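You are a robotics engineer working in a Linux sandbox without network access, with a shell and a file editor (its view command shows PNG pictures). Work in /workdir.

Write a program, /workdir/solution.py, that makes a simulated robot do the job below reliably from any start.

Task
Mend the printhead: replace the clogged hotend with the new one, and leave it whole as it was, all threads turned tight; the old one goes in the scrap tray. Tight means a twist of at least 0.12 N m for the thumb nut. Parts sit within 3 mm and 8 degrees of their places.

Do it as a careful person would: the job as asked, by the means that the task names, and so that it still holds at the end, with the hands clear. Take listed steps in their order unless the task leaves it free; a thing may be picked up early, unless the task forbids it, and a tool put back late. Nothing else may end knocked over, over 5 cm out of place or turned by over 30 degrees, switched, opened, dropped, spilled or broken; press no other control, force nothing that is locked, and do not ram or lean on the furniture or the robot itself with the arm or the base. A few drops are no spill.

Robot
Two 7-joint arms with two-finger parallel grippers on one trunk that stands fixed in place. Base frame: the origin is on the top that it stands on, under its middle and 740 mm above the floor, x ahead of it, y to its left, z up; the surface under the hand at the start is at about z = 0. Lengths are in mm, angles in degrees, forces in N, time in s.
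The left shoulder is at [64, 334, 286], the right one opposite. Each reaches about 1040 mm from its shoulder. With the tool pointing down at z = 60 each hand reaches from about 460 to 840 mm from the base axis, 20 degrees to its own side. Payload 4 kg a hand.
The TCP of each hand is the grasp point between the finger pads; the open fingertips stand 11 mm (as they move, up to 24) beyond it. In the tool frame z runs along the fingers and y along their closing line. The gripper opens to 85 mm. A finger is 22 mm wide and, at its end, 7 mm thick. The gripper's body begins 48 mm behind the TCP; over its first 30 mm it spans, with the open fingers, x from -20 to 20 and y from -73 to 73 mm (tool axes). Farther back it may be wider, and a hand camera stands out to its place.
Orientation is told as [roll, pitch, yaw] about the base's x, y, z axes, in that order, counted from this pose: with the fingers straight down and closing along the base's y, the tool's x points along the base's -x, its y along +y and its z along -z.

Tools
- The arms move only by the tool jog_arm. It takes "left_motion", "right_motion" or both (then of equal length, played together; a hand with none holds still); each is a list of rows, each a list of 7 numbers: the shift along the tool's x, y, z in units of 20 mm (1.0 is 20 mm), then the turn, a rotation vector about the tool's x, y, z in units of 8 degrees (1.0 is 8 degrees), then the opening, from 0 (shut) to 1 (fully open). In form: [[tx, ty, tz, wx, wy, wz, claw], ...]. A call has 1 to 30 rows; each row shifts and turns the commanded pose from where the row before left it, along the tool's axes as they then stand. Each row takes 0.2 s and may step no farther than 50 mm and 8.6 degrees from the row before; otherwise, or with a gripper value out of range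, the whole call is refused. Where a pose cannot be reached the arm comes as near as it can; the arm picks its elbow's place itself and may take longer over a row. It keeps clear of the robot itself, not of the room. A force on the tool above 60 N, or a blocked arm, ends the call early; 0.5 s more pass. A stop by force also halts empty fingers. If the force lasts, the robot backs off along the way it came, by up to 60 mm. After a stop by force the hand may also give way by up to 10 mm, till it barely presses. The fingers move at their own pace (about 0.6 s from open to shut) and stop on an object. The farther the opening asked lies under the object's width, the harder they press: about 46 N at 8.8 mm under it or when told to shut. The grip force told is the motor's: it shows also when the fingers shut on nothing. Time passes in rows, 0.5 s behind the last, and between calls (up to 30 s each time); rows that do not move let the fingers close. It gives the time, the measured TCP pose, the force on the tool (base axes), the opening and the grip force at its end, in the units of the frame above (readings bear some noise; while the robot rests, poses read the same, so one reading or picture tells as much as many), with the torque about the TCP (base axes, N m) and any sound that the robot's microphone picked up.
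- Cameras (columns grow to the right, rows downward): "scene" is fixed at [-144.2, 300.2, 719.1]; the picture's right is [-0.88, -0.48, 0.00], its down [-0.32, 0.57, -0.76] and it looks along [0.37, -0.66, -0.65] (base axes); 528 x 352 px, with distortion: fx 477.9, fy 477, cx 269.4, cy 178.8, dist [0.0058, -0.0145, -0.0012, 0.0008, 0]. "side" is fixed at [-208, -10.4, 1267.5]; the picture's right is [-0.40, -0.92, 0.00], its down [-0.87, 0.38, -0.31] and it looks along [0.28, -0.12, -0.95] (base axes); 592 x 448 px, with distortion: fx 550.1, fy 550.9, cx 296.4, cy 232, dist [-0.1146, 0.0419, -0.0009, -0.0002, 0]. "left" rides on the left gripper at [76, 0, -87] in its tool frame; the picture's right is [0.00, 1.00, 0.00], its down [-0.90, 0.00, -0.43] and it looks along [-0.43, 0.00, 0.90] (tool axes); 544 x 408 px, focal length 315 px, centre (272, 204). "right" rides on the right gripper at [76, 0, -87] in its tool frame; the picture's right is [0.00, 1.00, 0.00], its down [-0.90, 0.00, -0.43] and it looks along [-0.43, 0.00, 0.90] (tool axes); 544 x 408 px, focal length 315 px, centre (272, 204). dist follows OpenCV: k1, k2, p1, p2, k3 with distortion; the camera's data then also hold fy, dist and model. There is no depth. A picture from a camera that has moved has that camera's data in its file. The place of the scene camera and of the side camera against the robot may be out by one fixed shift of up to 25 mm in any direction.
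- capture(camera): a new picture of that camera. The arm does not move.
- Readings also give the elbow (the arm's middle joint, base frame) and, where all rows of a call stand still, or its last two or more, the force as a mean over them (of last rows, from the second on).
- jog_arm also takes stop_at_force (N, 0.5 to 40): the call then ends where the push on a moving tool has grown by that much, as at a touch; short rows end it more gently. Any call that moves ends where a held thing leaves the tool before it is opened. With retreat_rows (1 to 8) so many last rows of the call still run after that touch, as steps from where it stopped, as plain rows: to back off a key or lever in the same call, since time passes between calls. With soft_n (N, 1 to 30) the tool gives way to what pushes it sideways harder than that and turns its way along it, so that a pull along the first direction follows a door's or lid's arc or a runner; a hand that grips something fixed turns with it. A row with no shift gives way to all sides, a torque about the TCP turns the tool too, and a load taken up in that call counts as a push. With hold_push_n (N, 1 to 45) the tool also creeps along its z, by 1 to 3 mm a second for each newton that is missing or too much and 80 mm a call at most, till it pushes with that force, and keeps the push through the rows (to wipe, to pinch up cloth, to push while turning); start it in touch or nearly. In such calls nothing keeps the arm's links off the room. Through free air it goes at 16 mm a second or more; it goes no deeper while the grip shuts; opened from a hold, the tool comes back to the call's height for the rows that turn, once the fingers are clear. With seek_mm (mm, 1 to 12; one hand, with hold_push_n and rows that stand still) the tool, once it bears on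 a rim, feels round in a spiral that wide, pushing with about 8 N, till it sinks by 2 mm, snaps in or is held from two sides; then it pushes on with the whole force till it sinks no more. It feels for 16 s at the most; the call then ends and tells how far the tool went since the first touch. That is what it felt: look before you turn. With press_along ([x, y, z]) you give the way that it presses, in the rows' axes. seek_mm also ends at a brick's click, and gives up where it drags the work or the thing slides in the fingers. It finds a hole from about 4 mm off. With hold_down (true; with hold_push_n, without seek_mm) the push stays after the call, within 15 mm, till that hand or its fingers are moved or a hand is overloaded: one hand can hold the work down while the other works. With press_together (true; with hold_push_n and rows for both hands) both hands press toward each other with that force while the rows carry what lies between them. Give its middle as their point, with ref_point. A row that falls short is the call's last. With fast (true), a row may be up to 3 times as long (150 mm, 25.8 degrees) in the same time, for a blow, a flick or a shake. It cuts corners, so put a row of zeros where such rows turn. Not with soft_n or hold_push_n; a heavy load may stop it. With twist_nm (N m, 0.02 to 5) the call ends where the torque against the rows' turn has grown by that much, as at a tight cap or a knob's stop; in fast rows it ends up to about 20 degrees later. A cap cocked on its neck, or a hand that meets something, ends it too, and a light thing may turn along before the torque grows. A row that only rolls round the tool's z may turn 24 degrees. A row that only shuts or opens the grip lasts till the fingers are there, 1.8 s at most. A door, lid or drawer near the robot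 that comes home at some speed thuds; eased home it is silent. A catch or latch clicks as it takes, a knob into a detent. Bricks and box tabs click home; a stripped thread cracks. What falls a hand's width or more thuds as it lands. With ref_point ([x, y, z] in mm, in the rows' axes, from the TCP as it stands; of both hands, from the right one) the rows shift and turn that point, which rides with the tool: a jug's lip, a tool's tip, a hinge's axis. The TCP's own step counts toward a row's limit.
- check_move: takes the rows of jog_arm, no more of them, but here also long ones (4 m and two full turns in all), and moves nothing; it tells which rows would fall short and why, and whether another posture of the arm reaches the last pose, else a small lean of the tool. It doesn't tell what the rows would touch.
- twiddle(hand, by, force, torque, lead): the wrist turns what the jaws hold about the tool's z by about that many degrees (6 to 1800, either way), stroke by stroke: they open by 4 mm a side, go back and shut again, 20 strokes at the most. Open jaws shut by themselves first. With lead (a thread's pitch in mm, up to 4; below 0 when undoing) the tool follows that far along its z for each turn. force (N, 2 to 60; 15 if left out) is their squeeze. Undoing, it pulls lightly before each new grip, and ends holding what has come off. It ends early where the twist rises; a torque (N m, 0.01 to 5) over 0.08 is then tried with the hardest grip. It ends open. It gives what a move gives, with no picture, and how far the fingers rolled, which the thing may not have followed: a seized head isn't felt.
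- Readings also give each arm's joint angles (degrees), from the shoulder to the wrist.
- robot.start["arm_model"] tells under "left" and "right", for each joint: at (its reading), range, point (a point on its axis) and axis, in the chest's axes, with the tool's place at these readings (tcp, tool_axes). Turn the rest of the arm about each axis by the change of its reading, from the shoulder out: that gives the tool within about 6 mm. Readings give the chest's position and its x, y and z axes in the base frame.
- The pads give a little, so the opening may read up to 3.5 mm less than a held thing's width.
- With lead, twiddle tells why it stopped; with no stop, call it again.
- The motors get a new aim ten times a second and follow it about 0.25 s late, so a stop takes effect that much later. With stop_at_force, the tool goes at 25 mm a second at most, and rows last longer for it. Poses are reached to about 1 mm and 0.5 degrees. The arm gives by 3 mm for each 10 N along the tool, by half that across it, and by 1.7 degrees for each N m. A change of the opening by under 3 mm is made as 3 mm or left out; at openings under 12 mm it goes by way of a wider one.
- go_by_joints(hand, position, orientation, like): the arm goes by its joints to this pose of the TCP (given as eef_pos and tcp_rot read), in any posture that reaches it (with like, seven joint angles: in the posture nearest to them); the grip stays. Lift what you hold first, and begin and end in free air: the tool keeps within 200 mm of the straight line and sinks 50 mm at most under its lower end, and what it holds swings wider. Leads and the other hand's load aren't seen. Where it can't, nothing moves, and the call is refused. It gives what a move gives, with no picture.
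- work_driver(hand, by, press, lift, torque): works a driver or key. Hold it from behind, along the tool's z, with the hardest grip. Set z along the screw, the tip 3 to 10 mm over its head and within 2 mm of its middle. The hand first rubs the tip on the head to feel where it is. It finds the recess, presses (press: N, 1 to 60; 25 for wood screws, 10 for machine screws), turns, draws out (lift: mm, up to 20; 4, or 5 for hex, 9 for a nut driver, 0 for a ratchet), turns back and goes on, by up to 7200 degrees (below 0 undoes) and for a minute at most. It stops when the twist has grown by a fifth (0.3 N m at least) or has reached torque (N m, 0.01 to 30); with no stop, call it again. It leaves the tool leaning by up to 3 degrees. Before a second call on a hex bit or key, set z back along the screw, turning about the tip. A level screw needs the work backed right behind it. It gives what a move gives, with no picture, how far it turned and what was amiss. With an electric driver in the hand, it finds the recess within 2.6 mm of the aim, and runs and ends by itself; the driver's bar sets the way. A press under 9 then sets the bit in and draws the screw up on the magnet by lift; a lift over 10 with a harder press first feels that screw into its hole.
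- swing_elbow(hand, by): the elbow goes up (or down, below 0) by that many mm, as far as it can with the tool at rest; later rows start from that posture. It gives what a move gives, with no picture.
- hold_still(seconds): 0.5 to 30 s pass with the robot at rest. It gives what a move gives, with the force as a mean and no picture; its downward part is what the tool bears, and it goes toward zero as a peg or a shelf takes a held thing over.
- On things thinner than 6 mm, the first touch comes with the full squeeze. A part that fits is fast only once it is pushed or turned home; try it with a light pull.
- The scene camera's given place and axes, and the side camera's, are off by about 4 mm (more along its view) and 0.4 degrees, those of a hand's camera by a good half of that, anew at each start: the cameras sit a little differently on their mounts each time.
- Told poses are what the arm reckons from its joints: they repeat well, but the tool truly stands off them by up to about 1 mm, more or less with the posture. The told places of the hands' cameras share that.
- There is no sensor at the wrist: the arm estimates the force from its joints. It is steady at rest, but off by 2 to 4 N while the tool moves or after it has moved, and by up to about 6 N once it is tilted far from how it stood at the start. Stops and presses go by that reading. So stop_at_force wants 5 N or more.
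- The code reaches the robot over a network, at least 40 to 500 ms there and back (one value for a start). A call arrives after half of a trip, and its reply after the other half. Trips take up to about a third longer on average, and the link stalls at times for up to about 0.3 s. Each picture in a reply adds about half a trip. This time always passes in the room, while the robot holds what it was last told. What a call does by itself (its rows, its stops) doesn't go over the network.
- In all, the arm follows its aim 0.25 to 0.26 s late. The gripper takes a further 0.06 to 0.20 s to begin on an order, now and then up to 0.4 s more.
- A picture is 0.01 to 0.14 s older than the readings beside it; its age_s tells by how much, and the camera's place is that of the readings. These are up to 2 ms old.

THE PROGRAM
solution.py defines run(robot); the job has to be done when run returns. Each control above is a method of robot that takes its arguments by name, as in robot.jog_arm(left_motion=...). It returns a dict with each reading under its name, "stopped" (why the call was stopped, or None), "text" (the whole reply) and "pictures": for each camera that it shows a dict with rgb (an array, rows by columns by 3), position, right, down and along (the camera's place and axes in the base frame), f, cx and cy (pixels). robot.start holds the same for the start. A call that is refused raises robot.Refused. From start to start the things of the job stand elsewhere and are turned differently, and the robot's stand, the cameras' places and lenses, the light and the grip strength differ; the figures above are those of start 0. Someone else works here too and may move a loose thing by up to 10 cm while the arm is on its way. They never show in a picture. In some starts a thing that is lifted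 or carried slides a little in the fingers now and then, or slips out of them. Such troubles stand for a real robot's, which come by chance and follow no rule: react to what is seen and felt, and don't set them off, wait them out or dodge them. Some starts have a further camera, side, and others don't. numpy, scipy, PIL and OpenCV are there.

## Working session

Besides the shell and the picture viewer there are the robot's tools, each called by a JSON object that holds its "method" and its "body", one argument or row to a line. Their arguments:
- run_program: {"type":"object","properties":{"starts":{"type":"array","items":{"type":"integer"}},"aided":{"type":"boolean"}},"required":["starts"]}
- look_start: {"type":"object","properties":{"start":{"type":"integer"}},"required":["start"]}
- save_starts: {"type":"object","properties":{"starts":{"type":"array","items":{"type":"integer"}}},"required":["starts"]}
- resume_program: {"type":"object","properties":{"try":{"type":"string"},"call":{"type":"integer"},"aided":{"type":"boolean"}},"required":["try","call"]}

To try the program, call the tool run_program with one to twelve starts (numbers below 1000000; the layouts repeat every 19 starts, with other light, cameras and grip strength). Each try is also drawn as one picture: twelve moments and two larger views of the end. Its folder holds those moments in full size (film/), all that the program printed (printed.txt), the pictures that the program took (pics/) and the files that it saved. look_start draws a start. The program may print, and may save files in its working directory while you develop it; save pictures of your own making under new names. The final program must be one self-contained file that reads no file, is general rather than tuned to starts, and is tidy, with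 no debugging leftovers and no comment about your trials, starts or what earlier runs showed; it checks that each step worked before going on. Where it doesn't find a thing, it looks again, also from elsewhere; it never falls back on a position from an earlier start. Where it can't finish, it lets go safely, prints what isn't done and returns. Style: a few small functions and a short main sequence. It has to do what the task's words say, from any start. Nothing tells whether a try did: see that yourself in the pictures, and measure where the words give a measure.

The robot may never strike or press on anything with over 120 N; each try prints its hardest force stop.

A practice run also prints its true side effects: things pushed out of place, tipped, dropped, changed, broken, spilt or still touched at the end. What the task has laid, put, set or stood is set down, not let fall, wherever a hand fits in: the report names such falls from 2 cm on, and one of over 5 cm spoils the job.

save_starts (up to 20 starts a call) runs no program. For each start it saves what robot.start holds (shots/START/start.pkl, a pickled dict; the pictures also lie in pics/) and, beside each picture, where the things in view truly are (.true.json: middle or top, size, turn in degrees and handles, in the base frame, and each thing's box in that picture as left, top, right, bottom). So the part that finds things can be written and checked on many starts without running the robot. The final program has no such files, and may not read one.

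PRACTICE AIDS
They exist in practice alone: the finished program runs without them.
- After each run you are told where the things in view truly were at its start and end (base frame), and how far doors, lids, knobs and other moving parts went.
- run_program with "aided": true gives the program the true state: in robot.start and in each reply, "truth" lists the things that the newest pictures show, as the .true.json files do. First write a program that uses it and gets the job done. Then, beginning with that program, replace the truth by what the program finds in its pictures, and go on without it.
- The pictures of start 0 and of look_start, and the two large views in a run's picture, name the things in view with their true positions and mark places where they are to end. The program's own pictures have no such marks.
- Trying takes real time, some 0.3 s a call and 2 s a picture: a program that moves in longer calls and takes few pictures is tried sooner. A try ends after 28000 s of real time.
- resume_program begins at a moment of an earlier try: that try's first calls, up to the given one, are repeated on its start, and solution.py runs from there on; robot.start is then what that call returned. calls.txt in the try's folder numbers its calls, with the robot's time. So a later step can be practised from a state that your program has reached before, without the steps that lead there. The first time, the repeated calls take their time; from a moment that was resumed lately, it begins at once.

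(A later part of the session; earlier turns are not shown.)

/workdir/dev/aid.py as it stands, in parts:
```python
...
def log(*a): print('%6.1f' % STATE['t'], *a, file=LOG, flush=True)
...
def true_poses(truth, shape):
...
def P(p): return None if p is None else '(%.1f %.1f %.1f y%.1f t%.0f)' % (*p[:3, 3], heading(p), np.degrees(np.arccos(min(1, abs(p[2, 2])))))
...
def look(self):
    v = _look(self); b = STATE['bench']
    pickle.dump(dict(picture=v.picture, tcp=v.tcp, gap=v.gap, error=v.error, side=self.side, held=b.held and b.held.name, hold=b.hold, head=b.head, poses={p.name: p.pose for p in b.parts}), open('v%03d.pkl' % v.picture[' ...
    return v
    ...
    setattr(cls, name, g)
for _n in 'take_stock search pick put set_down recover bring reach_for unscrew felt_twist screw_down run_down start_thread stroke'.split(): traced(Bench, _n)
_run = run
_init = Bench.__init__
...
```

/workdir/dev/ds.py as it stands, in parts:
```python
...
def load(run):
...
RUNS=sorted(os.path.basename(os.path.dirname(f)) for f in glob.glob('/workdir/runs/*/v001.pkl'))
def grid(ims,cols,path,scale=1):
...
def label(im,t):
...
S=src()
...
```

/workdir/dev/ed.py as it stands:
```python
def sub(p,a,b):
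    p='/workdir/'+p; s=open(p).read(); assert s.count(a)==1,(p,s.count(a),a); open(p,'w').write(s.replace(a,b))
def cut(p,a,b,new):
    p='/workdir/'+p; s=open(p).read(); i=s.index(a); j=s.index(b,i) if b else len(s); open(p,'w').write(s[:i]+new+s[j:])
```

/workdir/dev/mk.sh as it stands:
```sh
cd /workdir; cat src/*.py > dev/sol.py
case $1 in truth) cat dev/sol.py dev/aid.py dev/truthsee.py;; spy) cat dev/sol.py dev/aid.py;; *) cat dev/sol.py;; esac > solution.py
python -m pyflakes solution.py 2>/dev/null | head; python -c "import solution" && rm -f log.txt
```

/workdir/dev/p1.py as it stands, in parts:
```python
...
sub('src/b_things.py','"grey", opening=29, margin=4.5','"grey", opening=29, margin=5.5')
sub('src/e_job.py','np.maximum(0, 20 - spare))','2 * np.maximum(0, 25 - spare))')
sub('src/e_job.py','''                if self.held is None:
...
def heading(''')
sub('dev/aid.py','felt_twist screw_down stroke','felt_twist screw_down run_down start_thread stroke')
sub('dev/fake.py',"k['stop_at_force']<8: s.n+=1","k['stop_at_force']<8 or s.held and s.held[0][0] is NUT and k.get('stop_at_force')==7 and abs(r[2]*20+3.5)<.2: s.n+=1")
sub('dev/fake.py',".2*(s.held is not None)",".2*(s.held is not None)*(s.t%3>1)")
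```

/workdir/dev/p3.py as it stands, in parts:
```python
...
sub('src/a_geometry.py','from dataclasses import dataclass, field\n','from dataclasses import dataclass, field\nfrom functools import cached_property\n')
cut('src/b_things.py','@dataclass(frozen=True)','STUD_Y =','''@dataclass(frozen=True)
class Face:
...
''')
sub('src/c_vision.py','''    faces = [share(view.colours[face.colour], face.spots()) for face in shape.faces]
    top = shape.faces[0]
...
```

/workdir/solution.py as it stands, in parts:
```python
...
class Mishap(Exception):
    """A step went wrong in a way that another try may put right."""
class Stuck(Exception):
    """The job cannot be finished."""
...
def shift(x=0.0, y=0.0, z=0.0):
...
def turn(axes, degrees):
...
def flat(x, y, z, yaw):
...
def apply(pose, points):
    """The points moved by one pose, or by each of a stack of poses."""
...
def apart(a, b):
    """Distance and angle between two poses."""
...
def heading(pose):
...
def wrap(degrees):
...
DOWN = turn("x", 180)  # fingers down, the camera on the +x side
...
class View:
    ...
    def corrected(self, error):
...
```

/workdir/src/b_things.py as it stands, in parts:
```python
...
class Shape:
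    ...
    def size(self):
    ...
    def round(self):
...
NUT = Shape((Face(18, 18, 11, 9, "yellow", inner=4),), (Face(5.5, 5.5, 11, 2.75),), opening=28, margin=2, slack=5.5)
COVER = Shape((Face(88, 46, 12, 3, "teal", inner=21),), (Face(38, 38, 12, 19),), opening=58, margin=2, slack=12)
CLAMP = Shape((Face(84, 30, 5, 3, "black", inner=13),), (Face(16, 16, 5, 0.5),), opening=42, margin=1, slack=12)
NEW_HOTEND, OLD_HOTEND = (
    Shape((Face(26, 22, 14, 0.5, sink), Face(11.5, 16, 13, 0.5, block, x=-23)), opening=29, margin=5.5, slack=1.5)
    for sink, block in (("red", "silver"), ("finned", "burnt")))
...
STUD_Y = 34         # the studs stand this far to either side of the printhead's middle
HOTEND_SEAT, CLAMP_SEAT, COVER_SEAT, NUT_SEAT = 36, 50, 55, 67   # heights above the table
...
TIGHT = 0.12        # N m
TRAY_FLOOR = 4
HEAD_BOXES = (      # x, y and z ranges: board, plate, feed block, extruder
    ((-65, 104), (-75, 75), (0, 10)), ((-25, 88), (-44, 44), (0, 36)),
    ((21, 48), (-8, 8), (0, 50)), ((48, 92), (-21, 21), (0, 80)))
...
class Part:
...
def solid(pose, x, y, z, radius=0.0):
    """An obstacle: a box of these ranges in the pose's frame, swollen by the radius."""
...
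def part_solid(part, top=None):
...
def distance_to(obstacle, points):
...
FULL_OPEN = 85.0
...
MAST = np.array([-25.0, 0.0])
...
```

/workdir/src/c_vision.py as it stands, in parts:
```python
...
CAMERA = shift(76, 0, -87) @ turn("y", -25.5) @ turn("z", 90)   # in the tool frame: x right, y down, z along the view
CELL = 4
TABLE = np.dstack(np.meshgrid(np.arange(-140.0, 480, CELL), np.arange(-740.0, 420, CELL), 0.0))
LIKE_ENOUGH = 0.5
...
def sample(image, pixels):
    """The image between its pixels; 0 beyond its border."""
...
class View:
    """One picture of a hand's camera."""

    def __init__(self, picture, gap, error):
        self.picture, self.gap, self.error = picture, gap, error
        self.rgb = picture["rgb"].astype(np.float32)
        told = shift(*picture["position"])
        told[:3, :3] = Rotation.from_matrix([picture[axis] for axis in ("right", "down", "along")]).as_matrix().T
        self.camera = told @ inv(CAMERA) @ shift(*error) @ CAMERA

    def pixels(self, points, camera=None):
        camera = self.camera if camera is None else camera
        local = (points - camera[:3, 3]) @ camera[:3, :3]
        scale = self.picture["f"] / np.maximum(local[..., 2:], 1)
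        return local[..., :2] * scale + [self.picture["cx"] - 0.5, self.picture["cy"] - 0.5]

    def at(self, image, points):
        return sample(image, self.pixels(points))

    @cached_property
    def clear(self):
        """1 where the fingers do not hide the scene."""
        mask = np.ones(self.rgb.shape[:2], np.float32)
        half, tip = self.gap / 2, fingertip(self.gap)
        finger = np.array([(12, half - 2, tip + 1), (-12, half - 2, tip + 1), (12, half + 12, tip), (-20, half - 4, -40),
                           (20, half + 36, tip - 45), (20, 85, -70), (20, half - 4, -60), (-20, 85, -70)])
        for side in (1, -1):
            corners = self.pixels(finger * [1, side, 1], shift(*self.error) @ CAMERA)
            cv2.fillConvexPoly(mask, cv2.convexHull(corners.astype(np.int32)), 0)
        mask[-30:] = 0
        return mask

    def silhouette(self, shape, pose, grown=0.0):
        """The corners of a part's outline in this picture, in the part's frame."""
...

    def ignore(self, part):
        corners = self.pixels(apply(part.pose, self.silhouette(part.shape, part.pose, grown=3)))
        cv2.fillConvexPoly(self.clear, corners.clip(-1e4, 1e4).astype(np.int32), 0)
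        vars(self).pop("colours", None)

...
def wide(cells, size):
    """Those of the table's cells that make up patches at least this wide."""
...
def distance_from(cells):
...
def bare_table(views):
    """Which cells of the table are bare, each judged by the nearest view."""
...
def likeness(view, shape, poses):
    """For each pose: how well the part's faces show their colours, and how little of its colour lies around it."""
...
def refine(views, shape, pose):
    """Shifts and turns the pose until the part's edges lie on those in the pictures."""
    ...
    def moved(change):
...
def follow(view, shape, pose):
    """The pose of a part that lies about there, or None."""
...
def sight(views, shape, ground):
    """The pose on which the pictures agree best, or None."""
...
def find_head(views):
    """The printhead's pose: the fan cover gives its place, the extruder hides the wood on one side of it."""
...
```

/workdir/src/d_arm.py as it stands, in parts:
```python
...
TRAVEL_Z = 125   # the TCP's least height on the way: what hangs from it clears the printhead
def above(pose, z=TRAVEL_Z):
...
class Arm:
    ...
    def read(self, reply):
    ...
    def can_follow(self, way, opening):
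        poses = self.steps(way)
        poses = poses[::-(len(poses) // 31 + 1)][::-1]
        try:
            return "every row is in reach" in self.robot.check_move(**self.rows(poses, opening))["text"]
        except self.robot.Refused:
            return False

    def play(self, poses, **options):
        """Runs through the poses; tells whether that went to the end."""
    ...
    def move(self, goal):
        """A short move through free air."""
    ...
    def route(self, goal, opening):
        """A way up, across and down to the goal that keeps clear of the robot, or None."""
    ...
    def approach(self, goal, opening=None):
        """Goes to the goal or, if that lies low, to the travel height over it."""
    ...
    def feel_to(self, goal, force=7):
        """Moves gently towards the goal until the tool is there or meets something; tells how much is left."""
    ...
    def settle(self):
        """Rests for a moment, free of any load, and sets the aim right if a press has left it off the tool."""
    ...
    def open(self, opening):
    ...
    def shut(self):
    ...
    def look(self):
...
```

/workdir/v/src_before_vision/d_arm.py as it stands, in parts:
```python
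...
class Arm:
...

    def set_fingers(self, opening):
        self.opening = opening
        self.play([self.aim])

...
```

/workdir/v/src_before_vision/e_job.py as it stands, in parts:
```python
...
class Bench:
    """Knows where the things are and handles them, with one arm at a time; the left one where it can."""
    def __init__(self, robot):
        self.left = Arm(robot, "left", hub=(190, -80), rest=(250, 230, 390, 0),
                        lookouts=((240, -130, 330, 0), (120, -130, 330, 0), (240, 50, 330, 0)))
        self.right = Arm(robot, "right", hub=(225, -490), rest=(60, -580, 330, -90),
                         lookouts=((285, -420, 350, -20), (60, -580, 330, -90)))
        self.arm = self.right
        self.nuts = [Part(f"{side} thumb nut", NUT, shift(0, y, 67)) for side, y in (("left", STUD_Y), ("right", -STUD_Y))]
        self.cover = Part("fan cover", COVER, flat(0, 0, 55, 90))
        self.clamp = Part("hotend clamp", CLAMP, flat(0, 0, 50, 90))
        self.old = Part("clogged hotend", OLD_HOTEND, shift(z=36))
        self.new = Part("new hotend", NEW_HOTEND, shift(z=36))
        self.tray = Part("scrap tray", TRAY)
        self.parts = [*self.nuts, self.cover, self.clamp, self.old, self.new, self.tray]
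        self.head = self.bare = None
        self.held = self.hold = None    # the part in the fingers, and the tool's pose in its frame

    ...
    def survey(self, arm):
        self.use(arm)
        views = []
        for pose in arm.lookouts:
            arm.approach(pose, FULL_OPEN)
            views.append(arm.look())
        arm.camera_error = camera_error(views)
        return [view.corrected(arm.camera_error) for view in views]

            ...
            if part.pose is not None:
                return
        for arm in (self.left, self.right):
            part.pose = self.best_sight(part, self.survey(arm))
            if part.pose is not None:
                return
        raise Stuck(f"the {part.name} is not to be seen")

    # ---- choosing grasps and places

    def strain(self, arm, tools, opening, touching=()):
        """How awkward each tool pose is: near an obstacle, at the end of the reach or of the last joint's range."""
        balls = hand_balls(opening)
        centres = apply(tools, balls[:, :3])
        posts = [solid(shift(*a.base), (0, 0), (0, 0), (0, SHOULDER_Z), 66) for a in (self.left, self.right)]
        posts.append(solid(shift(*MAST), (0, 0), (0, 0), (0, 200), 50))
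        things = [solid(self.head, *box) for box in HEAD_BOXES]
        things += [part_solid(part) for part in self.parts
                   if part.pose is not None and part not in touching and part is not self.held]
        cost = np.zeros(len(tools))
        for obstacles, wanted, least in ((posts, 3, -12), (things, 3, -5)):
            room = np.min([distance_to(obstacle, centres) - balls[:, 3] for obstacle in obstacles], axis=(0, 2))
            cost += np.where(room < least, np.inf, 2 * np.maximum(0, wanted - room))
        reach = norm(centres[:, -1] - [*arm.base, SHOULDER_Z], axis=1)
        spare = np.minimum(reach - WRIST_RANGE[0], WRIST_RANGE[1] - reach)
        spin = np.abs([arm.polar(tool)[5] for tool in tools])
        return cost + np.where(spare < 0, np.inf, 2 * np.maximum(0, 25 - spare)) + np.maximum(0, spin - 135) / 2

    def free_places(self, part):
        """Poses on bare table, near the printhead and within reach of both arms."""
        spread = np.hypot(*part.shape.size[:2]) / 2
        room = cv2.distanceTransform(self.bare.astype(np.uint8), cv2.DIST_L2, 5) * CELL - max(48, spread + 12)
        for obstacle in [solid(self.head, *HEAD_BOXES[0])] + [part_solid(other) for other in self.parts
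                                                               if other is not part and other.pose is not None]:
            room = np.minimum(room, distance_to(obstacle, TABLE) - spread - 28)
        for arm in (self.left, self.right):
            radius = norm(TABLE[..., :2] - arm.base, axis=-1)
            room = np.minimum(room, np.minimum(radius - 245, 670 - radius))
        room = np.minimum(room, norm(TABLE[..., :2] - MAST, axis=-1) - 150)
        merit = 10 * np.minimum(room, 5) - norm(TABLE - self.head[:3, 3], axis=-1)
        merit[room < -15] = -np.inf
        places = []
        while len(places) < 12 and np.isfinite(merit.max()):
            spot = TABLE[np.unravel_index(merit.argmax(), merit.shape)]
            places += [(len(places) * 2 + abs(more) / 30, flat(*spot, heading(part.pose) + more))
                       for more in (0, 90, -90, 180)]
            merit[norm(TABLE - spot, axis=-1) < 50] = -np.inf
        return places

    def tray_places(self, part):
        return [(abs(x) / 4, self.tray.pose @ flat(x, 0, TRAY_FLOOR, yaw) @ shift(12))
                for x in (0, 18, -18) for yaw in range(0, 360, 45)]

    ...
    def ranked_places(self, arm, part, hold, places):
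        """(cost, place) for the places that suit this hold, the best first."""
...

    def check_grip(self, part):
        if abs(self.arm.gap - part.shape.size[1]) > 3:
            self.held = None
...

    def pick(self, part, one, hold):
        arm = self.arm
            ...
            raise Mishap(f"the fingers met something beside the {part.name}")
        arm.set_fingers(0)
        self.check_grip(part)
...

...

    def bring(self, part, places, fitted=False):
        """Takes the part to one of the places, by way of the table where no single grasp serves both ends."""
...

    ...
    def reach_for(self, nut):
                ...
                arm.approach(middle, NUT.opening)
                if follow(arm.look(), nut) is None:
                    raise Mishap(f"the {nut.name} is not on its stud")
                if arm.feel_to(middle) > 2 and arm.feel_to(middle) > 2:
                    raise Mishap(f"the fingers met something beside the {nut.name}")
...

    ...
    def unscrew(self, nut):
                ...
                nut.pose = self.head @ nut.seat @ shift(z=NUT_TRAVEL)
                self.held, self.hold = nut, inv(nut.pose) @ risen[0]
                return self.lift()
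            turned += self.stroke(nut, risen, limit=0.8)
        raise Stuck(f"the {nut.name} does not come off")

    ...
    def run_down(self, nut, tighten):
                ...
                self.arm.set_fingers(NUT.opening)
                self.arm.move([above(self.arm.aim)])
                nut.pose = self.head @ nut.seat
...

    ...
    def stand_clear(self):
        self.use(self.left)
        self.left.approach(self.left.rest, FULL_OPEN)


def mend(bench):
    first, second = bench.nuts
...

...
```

```bash
cd /workdir && python - <<'E'
import sys; sys.path.insert(0,'dev')
from ed import *
sub('src/d_arm.py','''        poses = poses[::-(len(poses) // 31 + 1)][::-1]
''','''        poses = poses[::len(poses) // -30][::-1]   # thinned out to 30 at most, with the last one kept
''')
cut('src/c_vision.py','    def ignore(self','    @cached_property\n    def colours','')
sub('src/c_vision.py','''    """One picture of a hand's camera."""

    def __init__(self, picture, gap, error):
        self.picture, self.gap, self.error = picture, gap, error
''','''    """One picture of a hand's camera, with the fingers and the ignored parts blanked out."""

    def __init__(self, picture, gap, error, ignored=()):
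        self.picture, self.gap, self.error, self.ignored = picture, gap, error, ignored
''')
sub('src/c_vision.py','''        """1 where the fingers do not hide the scene."""
''','')
sub('src/c_vision.py','''        for side in (1, -1):
            corners = self.pixels(finger * [1, side, 1], shift(*self.error) @ CAMERA)
            cv2.fillConvexPoly(mask, cv2.convexHull(corners.astype(np.int32)), 0)
''','''        blanks = [self.pixels(finger * [1, side, 1], shift(*self.error) @ CAMERA) for side in (1, -1)]
        blanks += [self.pixels(apply(part.pose, self.silhouette(part.shape, part.pose, 3))) for part in self.ignored]
        for corners in blanks:
            cv2.fillConvexPoly(mask, cv2.convexHull(corners.astype(np.int32)), 0)
''')
# ---- job
J='src/e_job.py'
cut(J,'        self.nuts = [Part(','        self.tray = Part','''        self.nuts = [Part(f"{side} thumb nut", NUT, shift(0, y, NUT_SEAT))
                     for side, y in (("left", STUD_Y), ("right", -STUD_Y))]
        self.cover = Part("fan cover", COVER, flat(0, 0, COVER_SEAT, 90))
        self.clamp = Part("hotend clamp", CLAMP, flat(0, 0, CLAMP_SEAT, 90))
        self.old = Part("clogged hotend", OLD_HOTEND, shift(z=HOTEND_SEAT))
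        self.new = Part("new hotend", NEW_HOTEND, shift(z=HOTEND_SEAT))
''')
sub(J,'        self.head = self.bare = None\n','''        self.head = None
        self.bare = self.to_leaflet = None   # for each cell of the table
''')
cut(J,'        return [view.corrected(','    # ---- choosing grasps','''        return [View(view.picture, view.gap, arm.camera_error) for view in views]

    def take_stock(self):
        """Lifts the hands clear of the leaflet, looks the table over and measures where the printhead is."""
        for arm in (self.left, self.right):
            arm.move(above(arm.aim, 320))
        for _ in range(2):
            views = self.survey(self.right) + self.survey(self.left)
            self.head = find_head(views)
            if self.head is not None:
                break
        else:
            raise Stuck("the printhead is not to be seen")
        self.bare = bare_table(views)
        leaflet = wide(~self.bare, 160)
        self.to_leaflet = distance_from(leaflet) - distance_from(~leaflet)
        close = [self.look_at(self.head @ shift(z=NUT_SEAT), yaw) for yaw in (0, -90)]
        self.head = refine(close, COVER, self.head @ self.cover.seat) @ inv(self.cover.seat)
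        for part in (*self.nuts, self.cover, self.clamp, self.old):
            part.pose = self.head @ part.seat
        for part in (self.tray, self.new):
            if not self.spot(part, views):
                self.search(part)

    def look_at(self, pose, yaw=0, height=90):
        """A picture of a place from near by, the camera as close to the given side as is comfortable."""
        tools = [flat(*pose[:2, 3], max(TRAVEL_Z, pose[2, 3] + height), yaw + more) @ shift(x, y) @ DOWN
                 for more in range(0, 360, 30) for x in (10, 50, 90) for y in (0, 40, -40)]
        extra = [abs(wrap(heading(tool) - yaw)) / 10 + apart(tool, pose)[0] / 10 for tool in tools]
        cost = self.strain(self.arm, np.array(tools), 60) + extra
        for index in np.argsort(cost)[:12]:
            if np.isfinite(cost[index]) and self.arm.route(tools[index], 60):
                self.arm.approach(tools[index], 60)
                return self.arm.look()
        raise Mishap("no place from which to look")

    def others(self, *parts):
        return [other for other in self.parts if other.pose is not None and other not in (*parts, self.held)]

    def ground(self, part):
        """The height at which the part would rest on each cell of the table; nan where it cannot lie."""
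        height = np.where(distance_from(self.bare) < part.shape.size[1] / 2 + 30, 0, np.nan)
        below = [solid(self.head, *box) for box in HEAD_BOXES]
        below += [part_solid(other, TRAY_FLOOR if other is self.tray else None) for other in self.others(part)]
        for obstacle in below:
            frame, half, _ = obstacle
            top = half[2] - frame[2, 3]
            height = np.where(distance_to(obstacle, TABLE + (0, 0, top)) < 1, np.fmax(height, top), height)
        return height

    def spot(self, part, views):
        """Takes the part's pose from the pictures; tells whether they show it."""
        alike = [other for other in self.others(part) if other.shape.faces[0].colour == part.shape.faces[0].colour]
        pose = sight([View(view.picture, view.gap, view.error, alike) for view in views], part.shape, self.ground(part))
        if pose is None:
            return False
        flipped = part.shape.symmetric and part.pose is not None and abs(wrap(heading(pose) - heading(part.pose))) > 90
        part.pose = pose @ turn("z", 180 * flipped)
        return True

    def search(self, part):
        """Looks for a part: around where it was, then from all lookouts."""
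        views = []
        for yaw in () if part.pose is None else (0, -90):
            with suppress(Mishap):
                views.append(self.look_at(flat(*part.pose[:2, 3], 0, 0), yaw, height=190))
        for arm in (self.left, self.right):
            if self.spot(part, views):
                return
            views += self.survey(arm)
        if not self.spot(part, views):
            raise Stuck(f"the {part.name} is not to be seen")

    def confirm(self, part, view):
        """Measures anew the pose of a part that should not have moved."""
        seen = follow(view, part.shape, part.pose)
        if seen is None or apart(seen, part.pose)[0] > 7:
            raise Mishap(f"the {part.name} is not where it should be")
        part.pose = seen

''')
cut(J,'        things = [solid(self.head, *box)','        reach = norm(','''        things = [solid(self.head, *box) for box in HEAD_BOXES] + [part_solid(part) for part in self.others(*touching)]
        to_leaflet = sample(self.to_leaflet, (centres[..., :2] - TABLE[0, 0, :2]) / CELL)
        over_leaflet = np.sin(LEAFLET_SLOPE) * to_leaflet + np.cos(LEAFLET_SLOPE) * centres[..., 2] - balls[:, 3]
        cost = np.maximum(0, 10 - over_leaflet.min(axis=1))
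        for obstacles, wanted, least in ((posts, 3, -12), (things, 3, -5)):
            room = np.min([distance_to(obstacle, centres) - balls[:, 3] for obstacle in obstacles], axis=(0, 2))
            cost = cost + np.where(room < least, np.inf, 2 * np.maximum(0, wanted - room))
''')
sub('src/b_things.py','TRAY_FLOOR = 4\n','TRAY_FLOOR = 4\nLEAFLET_SLOPE = np.radians(56)\n')
cut(J,'    def free_places(','    def tray_places','''    def free_places(self, part):
        """Poses on bare table near the printhead, in reach of the left arm; for a hotend, of both arms."""
        spread = np.hypot(*part.shape.size[:2]) / 2
        limits = [distance_from(~self.bare) - max(45, spread + 10), self.to_leaflet - spread - 45,
                  TABLE[..., 0], norm(TABLE[..., :2] - MAST, axis=-1) - 150]
        for obstacle in [solid(self.head, *HEAD_BOXES[0])] + [part_solid(other) for other in self.others(part)]:
            limits.append(distance_to(obstacle, TABLE) - spread - 28)
        for arm in (self.left, self.right):
            radius = norm(TABLE[..., :2] - arm.base, axis=-1)
            limits += [radius - 245, 670 - radius] if arm is self.left or not part.shape.symmetric else [radius - 200]
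        room = np.min(limits, axis=0)
        merit = np.where(room < -15, -np.inf, 10 * np.minimum(room, 5) - norm(TABLE - self.head[:3, 3], axis=-1))
        places = []
        while len(places) < 24 and np.isfinite(merit.max()):
            spot = TABLE[np.unravel_index(merit.argmax(), merit.shape)]
            places += [(len(places) * 2 + abs(more) / 30, flat(*spot, heading(part.pose) + more))
                       for more in (0, 90, -90, 180)]
            merit[norm(TABLE - spot, axis=-1) < 50] = -np.inf
        return places

''')
cut(J,'    def check_grip(','    def bring(','''    def has(self, part):
        return abs(self.arm.gap - part.shape.size[1]) < 3

    def check_grip(self, part):
        if not self.has(part):
            raise Mishap(f"the {part.name} is not in the fingers")

    def pick(self, part, one, hold):
        arm = self.arm
        arm.approach(part.pose @ one, part.shape.opening)
        self.confirm(part, arm.look())
        part.tried.append(one)
        goal = part.pose @ one
        arm.move(above(goal))
        if arm.feel_to(goal) > 2 and arm.feel_to(goal) > 2:
            raise Mishap(f"the fingers met something beside the {part.name}")
        across, _, along = (inv(goal) @ arm.tcp)[:3, 3]
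        arm.shut()
        self.check_grip(part)
        self.lift(part, hold @ shift(across, 0, along))
        part.tried.clear()

    def lift(self, part, hold):
        self.held, self.hold = part, hold
        goal = above(self.arm.aim)
        for force in (8, 14):
            left = self.arm.feel_to(goal, force)
            self.check_grip(part)
            if left < 4:
                return
        raise Mishap(f"the {part.name} does not come free")

    def put(self, places, fitted=False):
        """Sets the held part down at the best of the places; a fitted one is felt onto its studs or into its pocket."""
        arm, part = self.arm, self.held
        options = self.ranked_places(arm, part, self.hold, places(part))[:16]
        place = next((place for _, place in options if arm.route(place @ self.hold, part.shape.opening)), None)
        if place is None:
            raise Mishap(f"no place suits this hold on the {part.name}")
        under = [self.tray] if places == self.tray_places else []
        arm.approach(place @ self.hold)
        for thing in under:
            self.confirm(thing, arm.look())
        self.set_down(place @ self.hold, fitted)
        arm.open(part.shape.opening)
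        self.held, part.pose = None, place
        arm.move(above(arm.aim))
        view = arm.look()
        for thing in [part] + under:
            self.confirm(thing, view)
        if fitted and not self.is_seated(part):
            raise Mishap(f"the {part.name} did not stay in its seat")

    def set_down(self, goal, fitted):
        arm, part = self.arm, self.held
        for _ in range(3):
            self.check_grip(part)
            arm.feel_to(shift(z=-4) @ goal)
            if fitted and self.has(part) and arm.tcp[2, 3] > goal[2, 3] + 1.5:
                arm.play([arm.aim] * 3, hold_push_n=8, seek_mm=3)
            if self.has(part) and arm.tcp[2, 3] < goal[2, 3] + (part.shape.slack if fitted else 9):
                return
        raise Mishap(f"the {part.name} does not go down into its place")

    def is_seated(self, part):
        """Whether the part was last seen in its pocket or on its studs."""
        off = inv(self.head @ part.seat) @ part.pose
        return norm(off[:2, 3]) < 6 if part.shape.round else norm(off[:2, 3]) < 3 and abs(heading(off)) < 5

    def back_off(self):
        """Rises from the work and lays down what is held: on the table, or else where it came from."""
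        arm, part = self.arm, self.held
        if part is not None and not self.has(part):
            self.held, part.pose = None, arm.tcp @ inv(self.hold)
        if self.held is None and not arm.opening:
            arm.open(min(FULL_OPEN, max(arm.gap + 12, NUT.opening)))
        arm.move(above(arm.aim))
        if self.held is not None:
            with suppress(Mishap):
                self.put(self.free_places)
        if self.held is not None:
            self.put(lambda held: [(0, held.pose)], fitted=self.is_seated(part))

    def recover(self, part):
        self.back_off()
        self.search(part)
        if part is self.old:
            self.search(self.tray)

''')
s=open(J).read()
s=s.replace('arm.set_fingers(0)','arm.shut()').replace('set_fingers(','open(').replace('self.arm.move([above(self.arm.aim)])','self.arm.move(above(self.arm.aim))')
open(J,'w').write(s)
sub(J,'''                if follow(arm.look(), nut) is None:
                    raise Mishap(f"the {nut.name} is not on its stud")
''','''                self.confirm(nut, arm.look())
''')
sub(J,'''                self.held, self.hold = nut, inv(nut.pose) @ risen[0]
                return self.lift()
''','''                return self.lift(nut, inv(nut.pose) @ risen[0])
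''')
cut(J,'def mend(bench):',None,'''    def let_go(self):
        """Leaves a job that cannot be finished, with nothing in the hand and nothing dropped."""
        with suppress(Mishap):
            self.back_off()
        if self.held is not None:
            self.arm.feel_to(shift(z=-self.arm.aim[2, 3]) @ self.arm.aim)
            self.arm.open(self.held.shape.opening)
        with suppress(Mishap):
            self.stand_clear()


def steps(bench):
    first, second = bench.nuts
    yield "find the parts", bench.take_stock
    for part in (first, second, bench.cover, bench.clamp):
        yield f"take off the {part.name}", partial(bench.bring, part, bench.free_places)
    yield "put the clogged hotend in the scrap tray", partial(bench.bring, bench.old, bench.tray_places)
    for part in (bench.new, bench.clamp, bench.cover, first, second):
        yield f"put on the {part.name}", partial(bench.bring, part, bench.seat_places, fitted=True)
    yield f"run down the {first.name}", partial(bench.screw_down, first, tighten=False)
    for nut in (second, first, second):
        yield f"tighten the {nut.name}", partial(bench.screw_down, nut, tighten=True)
    yield "stand clear", bench.stand_clear


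def run(robot):
    bench = Bench(robot)
    to_do = list(steps(bench))
    try:
        while to_do:
            to_do[0][1]()
            to_do.pop(0)
    except (Stuck, Mishap, robot.Refused) as why:
        print(f"Stopped: {why}. Not done: {'; '.join(name for name, _ in to_do)}.")
        with suppress(robot.Refused):
            bench.let_go()
''')
sub(J,'''        self.left.approach(self.left.rest, FULL_OPEN)


    def let_go''','''        self.left.approach(self.left.rest, FULL_OPEN)

    def let_go''')
E
grep -n "set_fingers\|move(\[" src/*.py; sh dev/mk.sh; wc -l solution.py
```

```text
1068 solution.py
```

```bash
cd /workdir && python - <<'E'
import sys; sys.path.insert(0,'dev')
from ed import *
J='src/e_job.py'
cut(J,'    def lift(self','    def put(','''    def lift(self, part, hold):
        self.held, self.hold = part, hold
        start = self.arm.aim
        for force in (8, 14):
            left = self.arm.feel_to(above(start), force)
            self.check_grip(part)
            if left < 4:
                return
        self.arm.feel_to(start)
        self.held = None
        raise Mishap(f"the {part.name} does not come free")

''')
sub(J,'''        arm.approach(place @ self.hold)
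        for thing in under:''','''        arm.approach(place @ self.hold)
        arm.settle()
        for thing in under:''')
sub('dev/aid.py','tcp=v.tcp','tcp=self.tcp')
sub('dev/aid.py',"_run = run","""_confirm = Bench.confirm
def vs_truth(part, truth):
    c = [p for p, tilt in true_poses(truth, part.shape)]
    if not c or part.pose is None: return ''
    e = inv(min(c, key=lambda p: apart(p, part.pose)[0])) @ part.pose
    return 'err %s %.1f' % (e[:3, 3], 0 if part.shape.round else (heading(e) + 90) % 180 - 90)
def confirm(self, part, view):
    before = part.pose
    try: _confirm(self, part, view)
    except Mishap: log('  confirm FAILED', part.name, P(before), 'seen', P(follow(view, part.shape, before)), 'like %.2f' % likeness(view, part.shape, before)); raise
    log('  confirm', part.name, P(part.pose), 'moved %.1f' % apart(before, part.pose)[0], 'like %.2f' % likeness(view, part.shape, part.pose), vs_truth(part, view.picture['truth']))
Bench.confirm = confirm
_spot = Bench.spot
def spot(self, part, views):
    r = _spot(self, part, views)
    log('  spot', part.name, r, P(part.pose), len(views), vs_truth(part, [t for v in views for t in v.picture['truth']]), 'head', P(self.head)); return r
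Bench.spot = spot
_run = run""")
sub('dev/aid.py',"put set_down recover","put set_down recover back_off let_go")
E
cat > dev/f4.py <<'E'
from cases import *
class R: start=pickle.load(open('/workdir/shots/0/start.pkl','rb'))
ims=[]
for r in RUNS:
    d=[x for x in D if x['run']==r]; V=[S.View(x['picture'],x['gap'],x['err']) for x in d[:7]]
    truth=[t for x in d[:5] for t in x['truth']]; t=time.time()
    b=S.Bench(R); b.head=S.find_head(V[:5]); b.bare=S.bare_table(V[:5]); leaf=S.wide(~b.bare,160); b.to_leaflet=S.distance_from(leaf)-S.distance_from(~leaf)
    def err(sh,p):
        e=S.inv(true_poses(truth,sh)[0][0])@p; return np.r_[e[:2,3],(S.heading(e)+90)%180-90 if sh.symmetric else S.heading(e)].round(1)
    line=[r[4:],'head',round(S.heading(b.head),1),err(S.COVER,b.head@b.cover.seat)]
    b.head=S.refine(V[5:7],S.COVER,b.head@b.cover.seat)@S.inv(b.cover.seat); line+=[err(S.COVER,b.head@b.cover.seat)]
    for p in b.parts[:5]: p.pose=b.head@p.seat
    for p in (b.tray,b.new): line+=[p.name,b.spot(p,V[:5]) and err(p.shape,p.pose)]
    print(*line,'%.1fs'%(time.time()-t),flush=True)
    pickle.dump(b.bare,open(f'/workdir/v/bare_{int(r[9:])%19}.pkl','wb'))
    im=np.dstack([b.bare*120+40+leaf*60,b.bare*120+40,b.bare*120+40]).astype(np.uint8)
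    for p,col in zip(b.parts[:4],((255,255,0),(255,160,0),(0,255,255),(0,0,255))):
        F=b.free_places(p)
        for k,(c,q) in enumerate(F[::4]): cv2.circle(im,tuple(((q[:2,3]-S.TABLE[0,0,:2])/4).astype(int).tolist()),4 if k==0 else 1,col,-1)
        p.pose=F[0][1]
    ims.append(label(im[::-1],r[4:]))
grid(ims,8,'/workdir/v/a.png',1.2)
E
cd dev && python f4.py
```

```text
start0 head -0.1 [-0.9 -0.4 -0.1] [-0.3  0.3  0.2] scrap tray [-0.8  0.7  2.5] new hotend [-0.1  1.1 -0.6] 4.0s
start17 head -0.0 [-1.8 -0.4 -0. ] [-0.5 -0.8 -0.2] scrap tray [-2.4  0.5  0.3] new hotend [-1.4  1.3  1.4] 3.0s
start2 head -0.1 [-0.2 -0.1 -0.1] [-0.5  0.3 -0. ] scrap tray [-1.6 -0.  -0. ] new hotend [-0.6 -0.5 -0.3] 3.6s
start4 head -0.5 [-0.5  0.1 -0.5] [-1.1  1.2 -0.2] scrap tray [-1.4  0.3 -0.6] new hotend [-1.1 -0.8  0.1] 3.3s
start39 head 0.2 [ 0.4 -1.1  0.2] [ 0.3 -0.4 -0.1] scrap tray [ 0.7 -1.3  0. ] new hotend [ 0.  -0.6  0.8] 4.0s
start41 head 0.1 [-1.2 -0.7  0.1] [-0.8 -0.   0.1] scrap tray [-2.4 -3.7 -0.5] new hotend [-0.3 -0.1  0. ] 3.7s
start42 head 0.2 [-1.6  1.3  0.2] [-0.4  0.7  0.4] scrap tray [ 1.3  2.4 -0.4] new hotend [0.8 0.2 1.7] 3.3s
start43 head 0.6 [ 0.9 -2.3  0.6] [ 0.2 -0.9  0.6] scrap tray [ 0.5 -1.   0.6] new hotend [-2.1 -1.9  0.7] 3.4s
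start44 head -0.0 [-0.1 -0.8 -0. ] [-0.1 -0.1  0. ] scrap tray [-2.1  0.   2.2] new hotend [-1.1 -0.1  0.4] 3.7s
start45 head -0.1 [-3.5 -0.6 -0.1] [-1.5  0.   0.3] scrap tray [-1.6  2.3 -0.3] new hotend [2.1 0.5 0.8] 3.2s
start46 head 0.2 [-0.2 -0.2  0.2] [-0.4  0.2  0.2] scrap tray [-2.9  0.4  0.2] new hotend [-0.7 -0.5 -0.7] 3.4s
start47 head -0.0 [-0.8  0.1 -0. ] [-0.2  0.7 -0. ] scrap tray [0.6 1.6 2. ] new hotend [-2.5 -0.  -1.4] 4.0s
start50 head -0.2 [-0.1 -0.6 -0.2] [-0.6  0.4  0.2] scrap tray [ 0.4 -2.4 -0.3] new hotend [-1.1  2.   0.1] 3.3s
start51 head -0.0 [ 0.6  0.5 -0. ] [0.7 0.3 0. ] scrap tray [-0.5  0.6  0.2] new hotend [-0.2  0.8  0.4] 3.2s
start53 head 0.0 [-0.4  1.9  0. ] [-0.2  0.9 -0. ] scrap tray [-0.4  1.8 -0.5] new hotend [-2.1  2.8 -1.4] 4.3s
start55 head 0.6 [-0.8 -1.8  0.6] [-0.6 -0.4  0.3] scrap tray [ 0.4 -1.5 -0.8] new hotend [-0.8  2.5 -0.2] 3.0s
```

View /workdir/v/a.png

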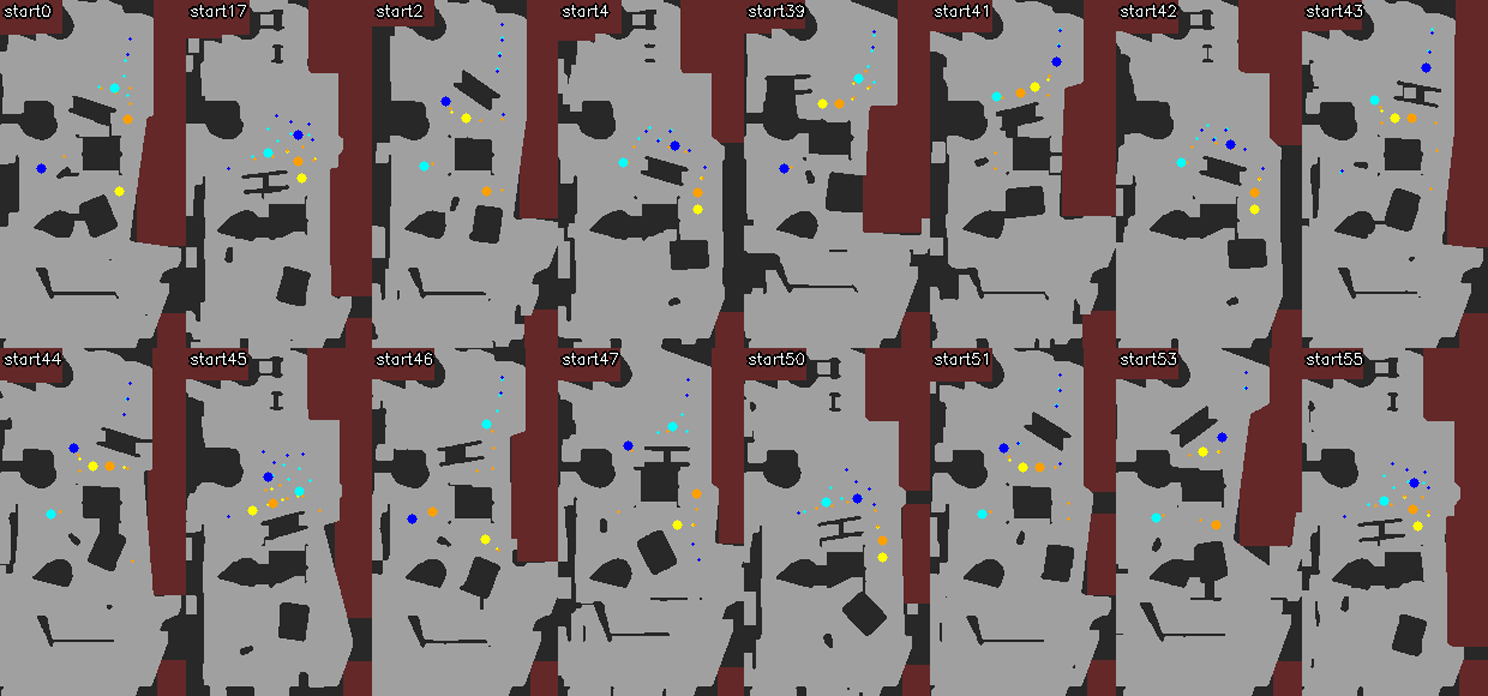

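```bash
cd /workdir && python - <<'E'
import sys; sys.path.insert(0,'dev')
from ed import *
sub('src/c_vision.py','np.arange(-140.0, 480, CELL)','np.arange(-140.0, 580, CELL)')
sub('src/e_job.py','TABLE[..., 0], norm(TABLE[..., :2] - MAST, axis=-1) - 150]','TABLE[..., 0] - 40, norm(TABLE[..., :2] - MAST, axis=-1) - 165]')
sub('dev/f4.py',"    ims.append(","    print('   places',[len(b.free_places(p))//4 for p in b.parts[:6]])\n    ims.append(")
open('dev/truthsee.py','w').write('''
def near_truth(truth, shape, pose, within=1e9):
    c = [p for p, tilt in true_poses(truth, shape)]
    p = min(c, key=lambda p: apart(p, pose)[0])
    if shape.round: p = flat(*p[:3, 3], heading(pose))
    if shape.symmetric and abs(wrap(heading(p) - heading(pose))) > 90: p = p @ turn('z', 180)
    return p if apart(p, pose)[0] < within else None
def sight(views, shape, ground):
    if not views: return None
    b = STATE['bench']; c = [p for p, _ in true_poses(views[-1].picture['truth'], shape)]
    return max(c, key=lambda p: min([apart(p, o.pose)[0] for o in views[-1].ignored] + [999]))
def follow(view, shape, pose): return near_truth(view.picture['truth'], shape, pose, 14)
def find_head(views): return flat(*sight(views, COVER, 0)[:2, 3], 0, 0)
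def refine(views, shape, pose): return pose
def camera_error(views): return np.zeros(3)
def bare_table(views): return pickle.load(open('/workdir/v/bare_%d.pkl' % STATE['lay'], 'rb'))
''')
sub('dev/fake.py',"T={}\n","T={}; S.STATE['lay']=lay\n")
E
cd dev && python f4.py | grep places | tr '\n' ' '; cd ..; sh dev/mk.sh truth; for l in 0 4 15; do python dev/fake.py $l | tail -5; done; grep -c . v/log.txt; grep "!!\|Error" v/log.txt | cut -c1-200 | head
```

```text
   places [6, 6, 2, 2, 5, 5]    places [6, 6, 6, 6, 6, 6]    places [6, 6, 4, 4, 6, 6]    places [6, 6, 6, 6, 6, 6]    places [6, 6, 2, 2, 4, 4]    places [6, 6, 3, 2, 2, 2]    places [6, 6, 6, 6, 6, 6]    places [6, 6, 2, 3, 6, 6]    places [6, 6, 3, 4, 6, 6]    places [6, 6, 6, 6, 6, 6]    places [6, 6, 1, 2, 6, 6]    places [6, 6, 6, 5, 6, 6]    places [6, 6, 6, 6, 6, 6]    places [6, 6, 4, 5, 6, 6]    places [6, 6, 1, 2, 3, 3]    places [6, 6, 6, 6, 6, 6] trying again: the left thumb nut is not where it should be
trying again: the right thumb nut is not where it should be
sim 826.700000000017 cpu 3.6312508583068848
trying again: the left thumb nut is not where it should be
trying again: the right thumb nut is not where it should be
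trying again: the left thumb nut is not where it should be
trying again: the right thumb nut is not where it should be
sim 1050.1000000000308 cpu 4.0812389850616455
trying again: the left thumb nut is not where it should be
trying again: the right thumb nut is not where it should be
sim 1182.9000000000497 cpu 3.5191166400909424
959
 134.2 < put !! the left thumb nut is not where it should be | nut[147, 71, -8]/179/0 nut[120, -84, 67]/0/0 cover[120, -50, 55]/89/0 clamp[120, -50, 50]/89/0 clo[108, -50, 36]/-90/0 new[-2, -231, 0]/-
 216.8 < put !! the right thumb nut is not where it should be | nut[147, 71, -3]/179/0 nut[192, -171, -8]/0/0 cover[120, -50, 55]/89/0 clamp[120, -50, 50]/89/0 clo[108, -50, 36]/-90/0 new[-2, -231, 0]
```

```bash
cd /workdir && python - <<'E'
import sys; sys.path.insert(0,'dev')
from ed import *
sub('src/e_job.py','(240, 50, 330, 0)','(310, 100, 330, 0)')
E
sh dev/mk.sh spy
```

```text
(no output)
```

{"method": "run_program", "body": {
  "starts": [57,61,72],
  "aided": true
}}

```text
start 57: the program ran to its end; ended at 952 s after 636 calls; force stops 0; side effects: none; picture: runs/015_start57/film.png
truly, at the start (base frame, mm): new hotend middle [70.0, -163.0, 7.0], turned -57.0 degrees; fan cover middle [170.0, -100.0, 61.0], turned -90.0 degrees; thumb nut middle [170.0, -66.0, 72.0], turned -90.0 degrees; thumb nut middle [170.0, -134.0, 72.0], turned -90.0 degrees; clogged hotend middle [158.0, -100.0, 43.0], turned -90.0 degrees; scrap top [190.0, -301.0, 4.0], turned -68.0 degrees; leaflet middle [416.0, -192.0, 133.0], turned -98.0 degrees; tape measure middle [520.0, 200.0, 33.0], turned 82.0 degrees; scrap tray middle [190.0, -301.0, 11.0], turned -68.0 degrees
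truly, at the end (base frame, mm): new hotend middle [159.0, -101.0, 43.0], turned -90.0 degrees; fan cover middle [171.0, -101.0, 61.0], turned -90.0 degrees; thumb nut middle [170.0, -66.0, 73.0], turned 136.0 degrees; thumb nut middle [170.0, -134.0, 72.0], turned 47.0 degrees; clogged hotend middle [192.0, -303.0, 11.0], turned 158.0 degrees; scrap top [190.0, -301.0, 4.0], turned -68.0 degrees; black plug middle [170.0, 411.0, 6.0], turned -90.0 degrees; parts rest middle [169.0, 47.0, 6.0], turned -108.0 degrees
trying again: the left thumb nut is not in the fingers

start 61: the program ran to its end; ended at 1038 s after 669 calls; force stops 0; side effects: none; picture: runs/015_start61/film.png
truly, at the start (base frame, mm): new hotend middle [241.0, -589.0, 7.0], turned -69.0 degrees; fan cover middle [170.0, -300.0, 61.0], turned -90.0 degrees; thumb nut middle [170.0, -266.0, 72.0], turned -90.0 degrees; thumb nut middle [170.0, -334.0, 72.0], turned -90.0 degrees; clogged hotend middle [158.0, -300.0, 43.0], turned -90.0 degrees; scrap top [298.0, -430.0, 4.0], turned 4.0 degrees; leaflet middle [503.0, -329.0, 133.0], turned -89.0 degrees; tape measure middle [520.0, 0.0, 33.0], turned 82.0 degrees; scrap tray middle [298.0, -430.0, 11.0], turned 4.0 degrees
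truly, at the end (base frame, mm): new hotend middle [158.0, -300.0, 43.0], turned -90.0 degrees; hotend clamp middle [170.0, -300.0, 53.0], turned -90.0 degrees; fan cover middle [171.0, -300.0, 61.0], turned -90.0 degrees; thumb nut middle [170.0, -266.0, 76.0], turned -109.0 degrees; thumb nut middle [170.0, -334.0, 77.0], turned -47.0 degrees; clogged hotend middle [296.0, -429.0, 11.0], turned 48.0 degrees; scrap top [298.0, -430.0, 4.0], turned 4.0 degrees; parts rest middle [213.0, -153.0, 6.0], turned -106.0 degrees; scrap tray middle [298.0, -430.0, 11.0], turned 4.0 degrees; leaflet middle [503.0, -329.0, 133.0], turned -89.0 degrees
trying again: the right thumb nut is not in the fingers
trying again: the hand met something beside the left thumb nut
trying again: the left arm did not arrive (it fell short)
trying again: the left arm did not arrive (stopped in row 1 (left hand): the arm was blocked (hand on the robot's body); the commanded pose is now the measured one)
trying again: the left arm did not arrive (it fell short)
trying again: the left arm did not arrive (it fell short)
Stopped: the left thumb nut could not be screwed down. Not done: run down the left thumb nut; tighten the right thumb nut; tighten the left thumb nut; tighten the right thumb nut; stand clear.

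start 72: the program ran to its end; ended at 1019 s after 703 calls; force stops 0; side effects: none; picture: runs/015_start72/film.png
truly, at the start (base frame, mm): new hotend middle [-2.0, -231.0, 7.0], turned 163.0 degrees; hotend clamp middle [120.0, -50.0, 52.0], turned -90.0 degrees; fan cover middle [120.0, -50.0, 61.0], turned -90.0 degrees; thumb nut middle [120.0, -16.0, 72.0], turned -90.0 degrees; thumb nut middle [120.0, -84.0, 72.0], turned -90.0 degrees; clogged hotend middle [108.0, -50.0, 43.0], turned -90.0 degrees; scrap top [176.0, -289.0, 4.0], turned -79.0 degrees; leaflet middle [373.0, -25.0, 133.0], turned -98.0 degrees
truly, at the end (base frame, mm): new hotend middle [108.0, -50.0, 43.0], turned -89.0 degrees; hotend clamp middle [121.0, -50.0, 53.0], turned -90.0 degrees; fan cover middle [120.0, -50.0, 61.0], turned -90.0 degrees; thumb nut middle [120.0, -16.0, 73.0], turned -20.0 degrees; thumb nut middle [120.0, -84.0, 72.0], turned -7.0 degrees; clogged hotend middle [175.0, -289.0, 11.0], turned -79.0 degrees; scrap top [176.0, -289.0, 4.0], turned -79.0 degrees; parts rest middle [122.0, 154.0, 6.0], turned -54.0 degrees; leaflet middle [375.0, -25.0, 133.0], turned -99.0 degrees; tape measure middle [470.0, 250.0, 33.0], turned 82.0 degrees
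trying again: the fan cover does not go down into its place
trying again: the fan cover does not go down into its place
trying again: the fingers met something beside the new hotend
```

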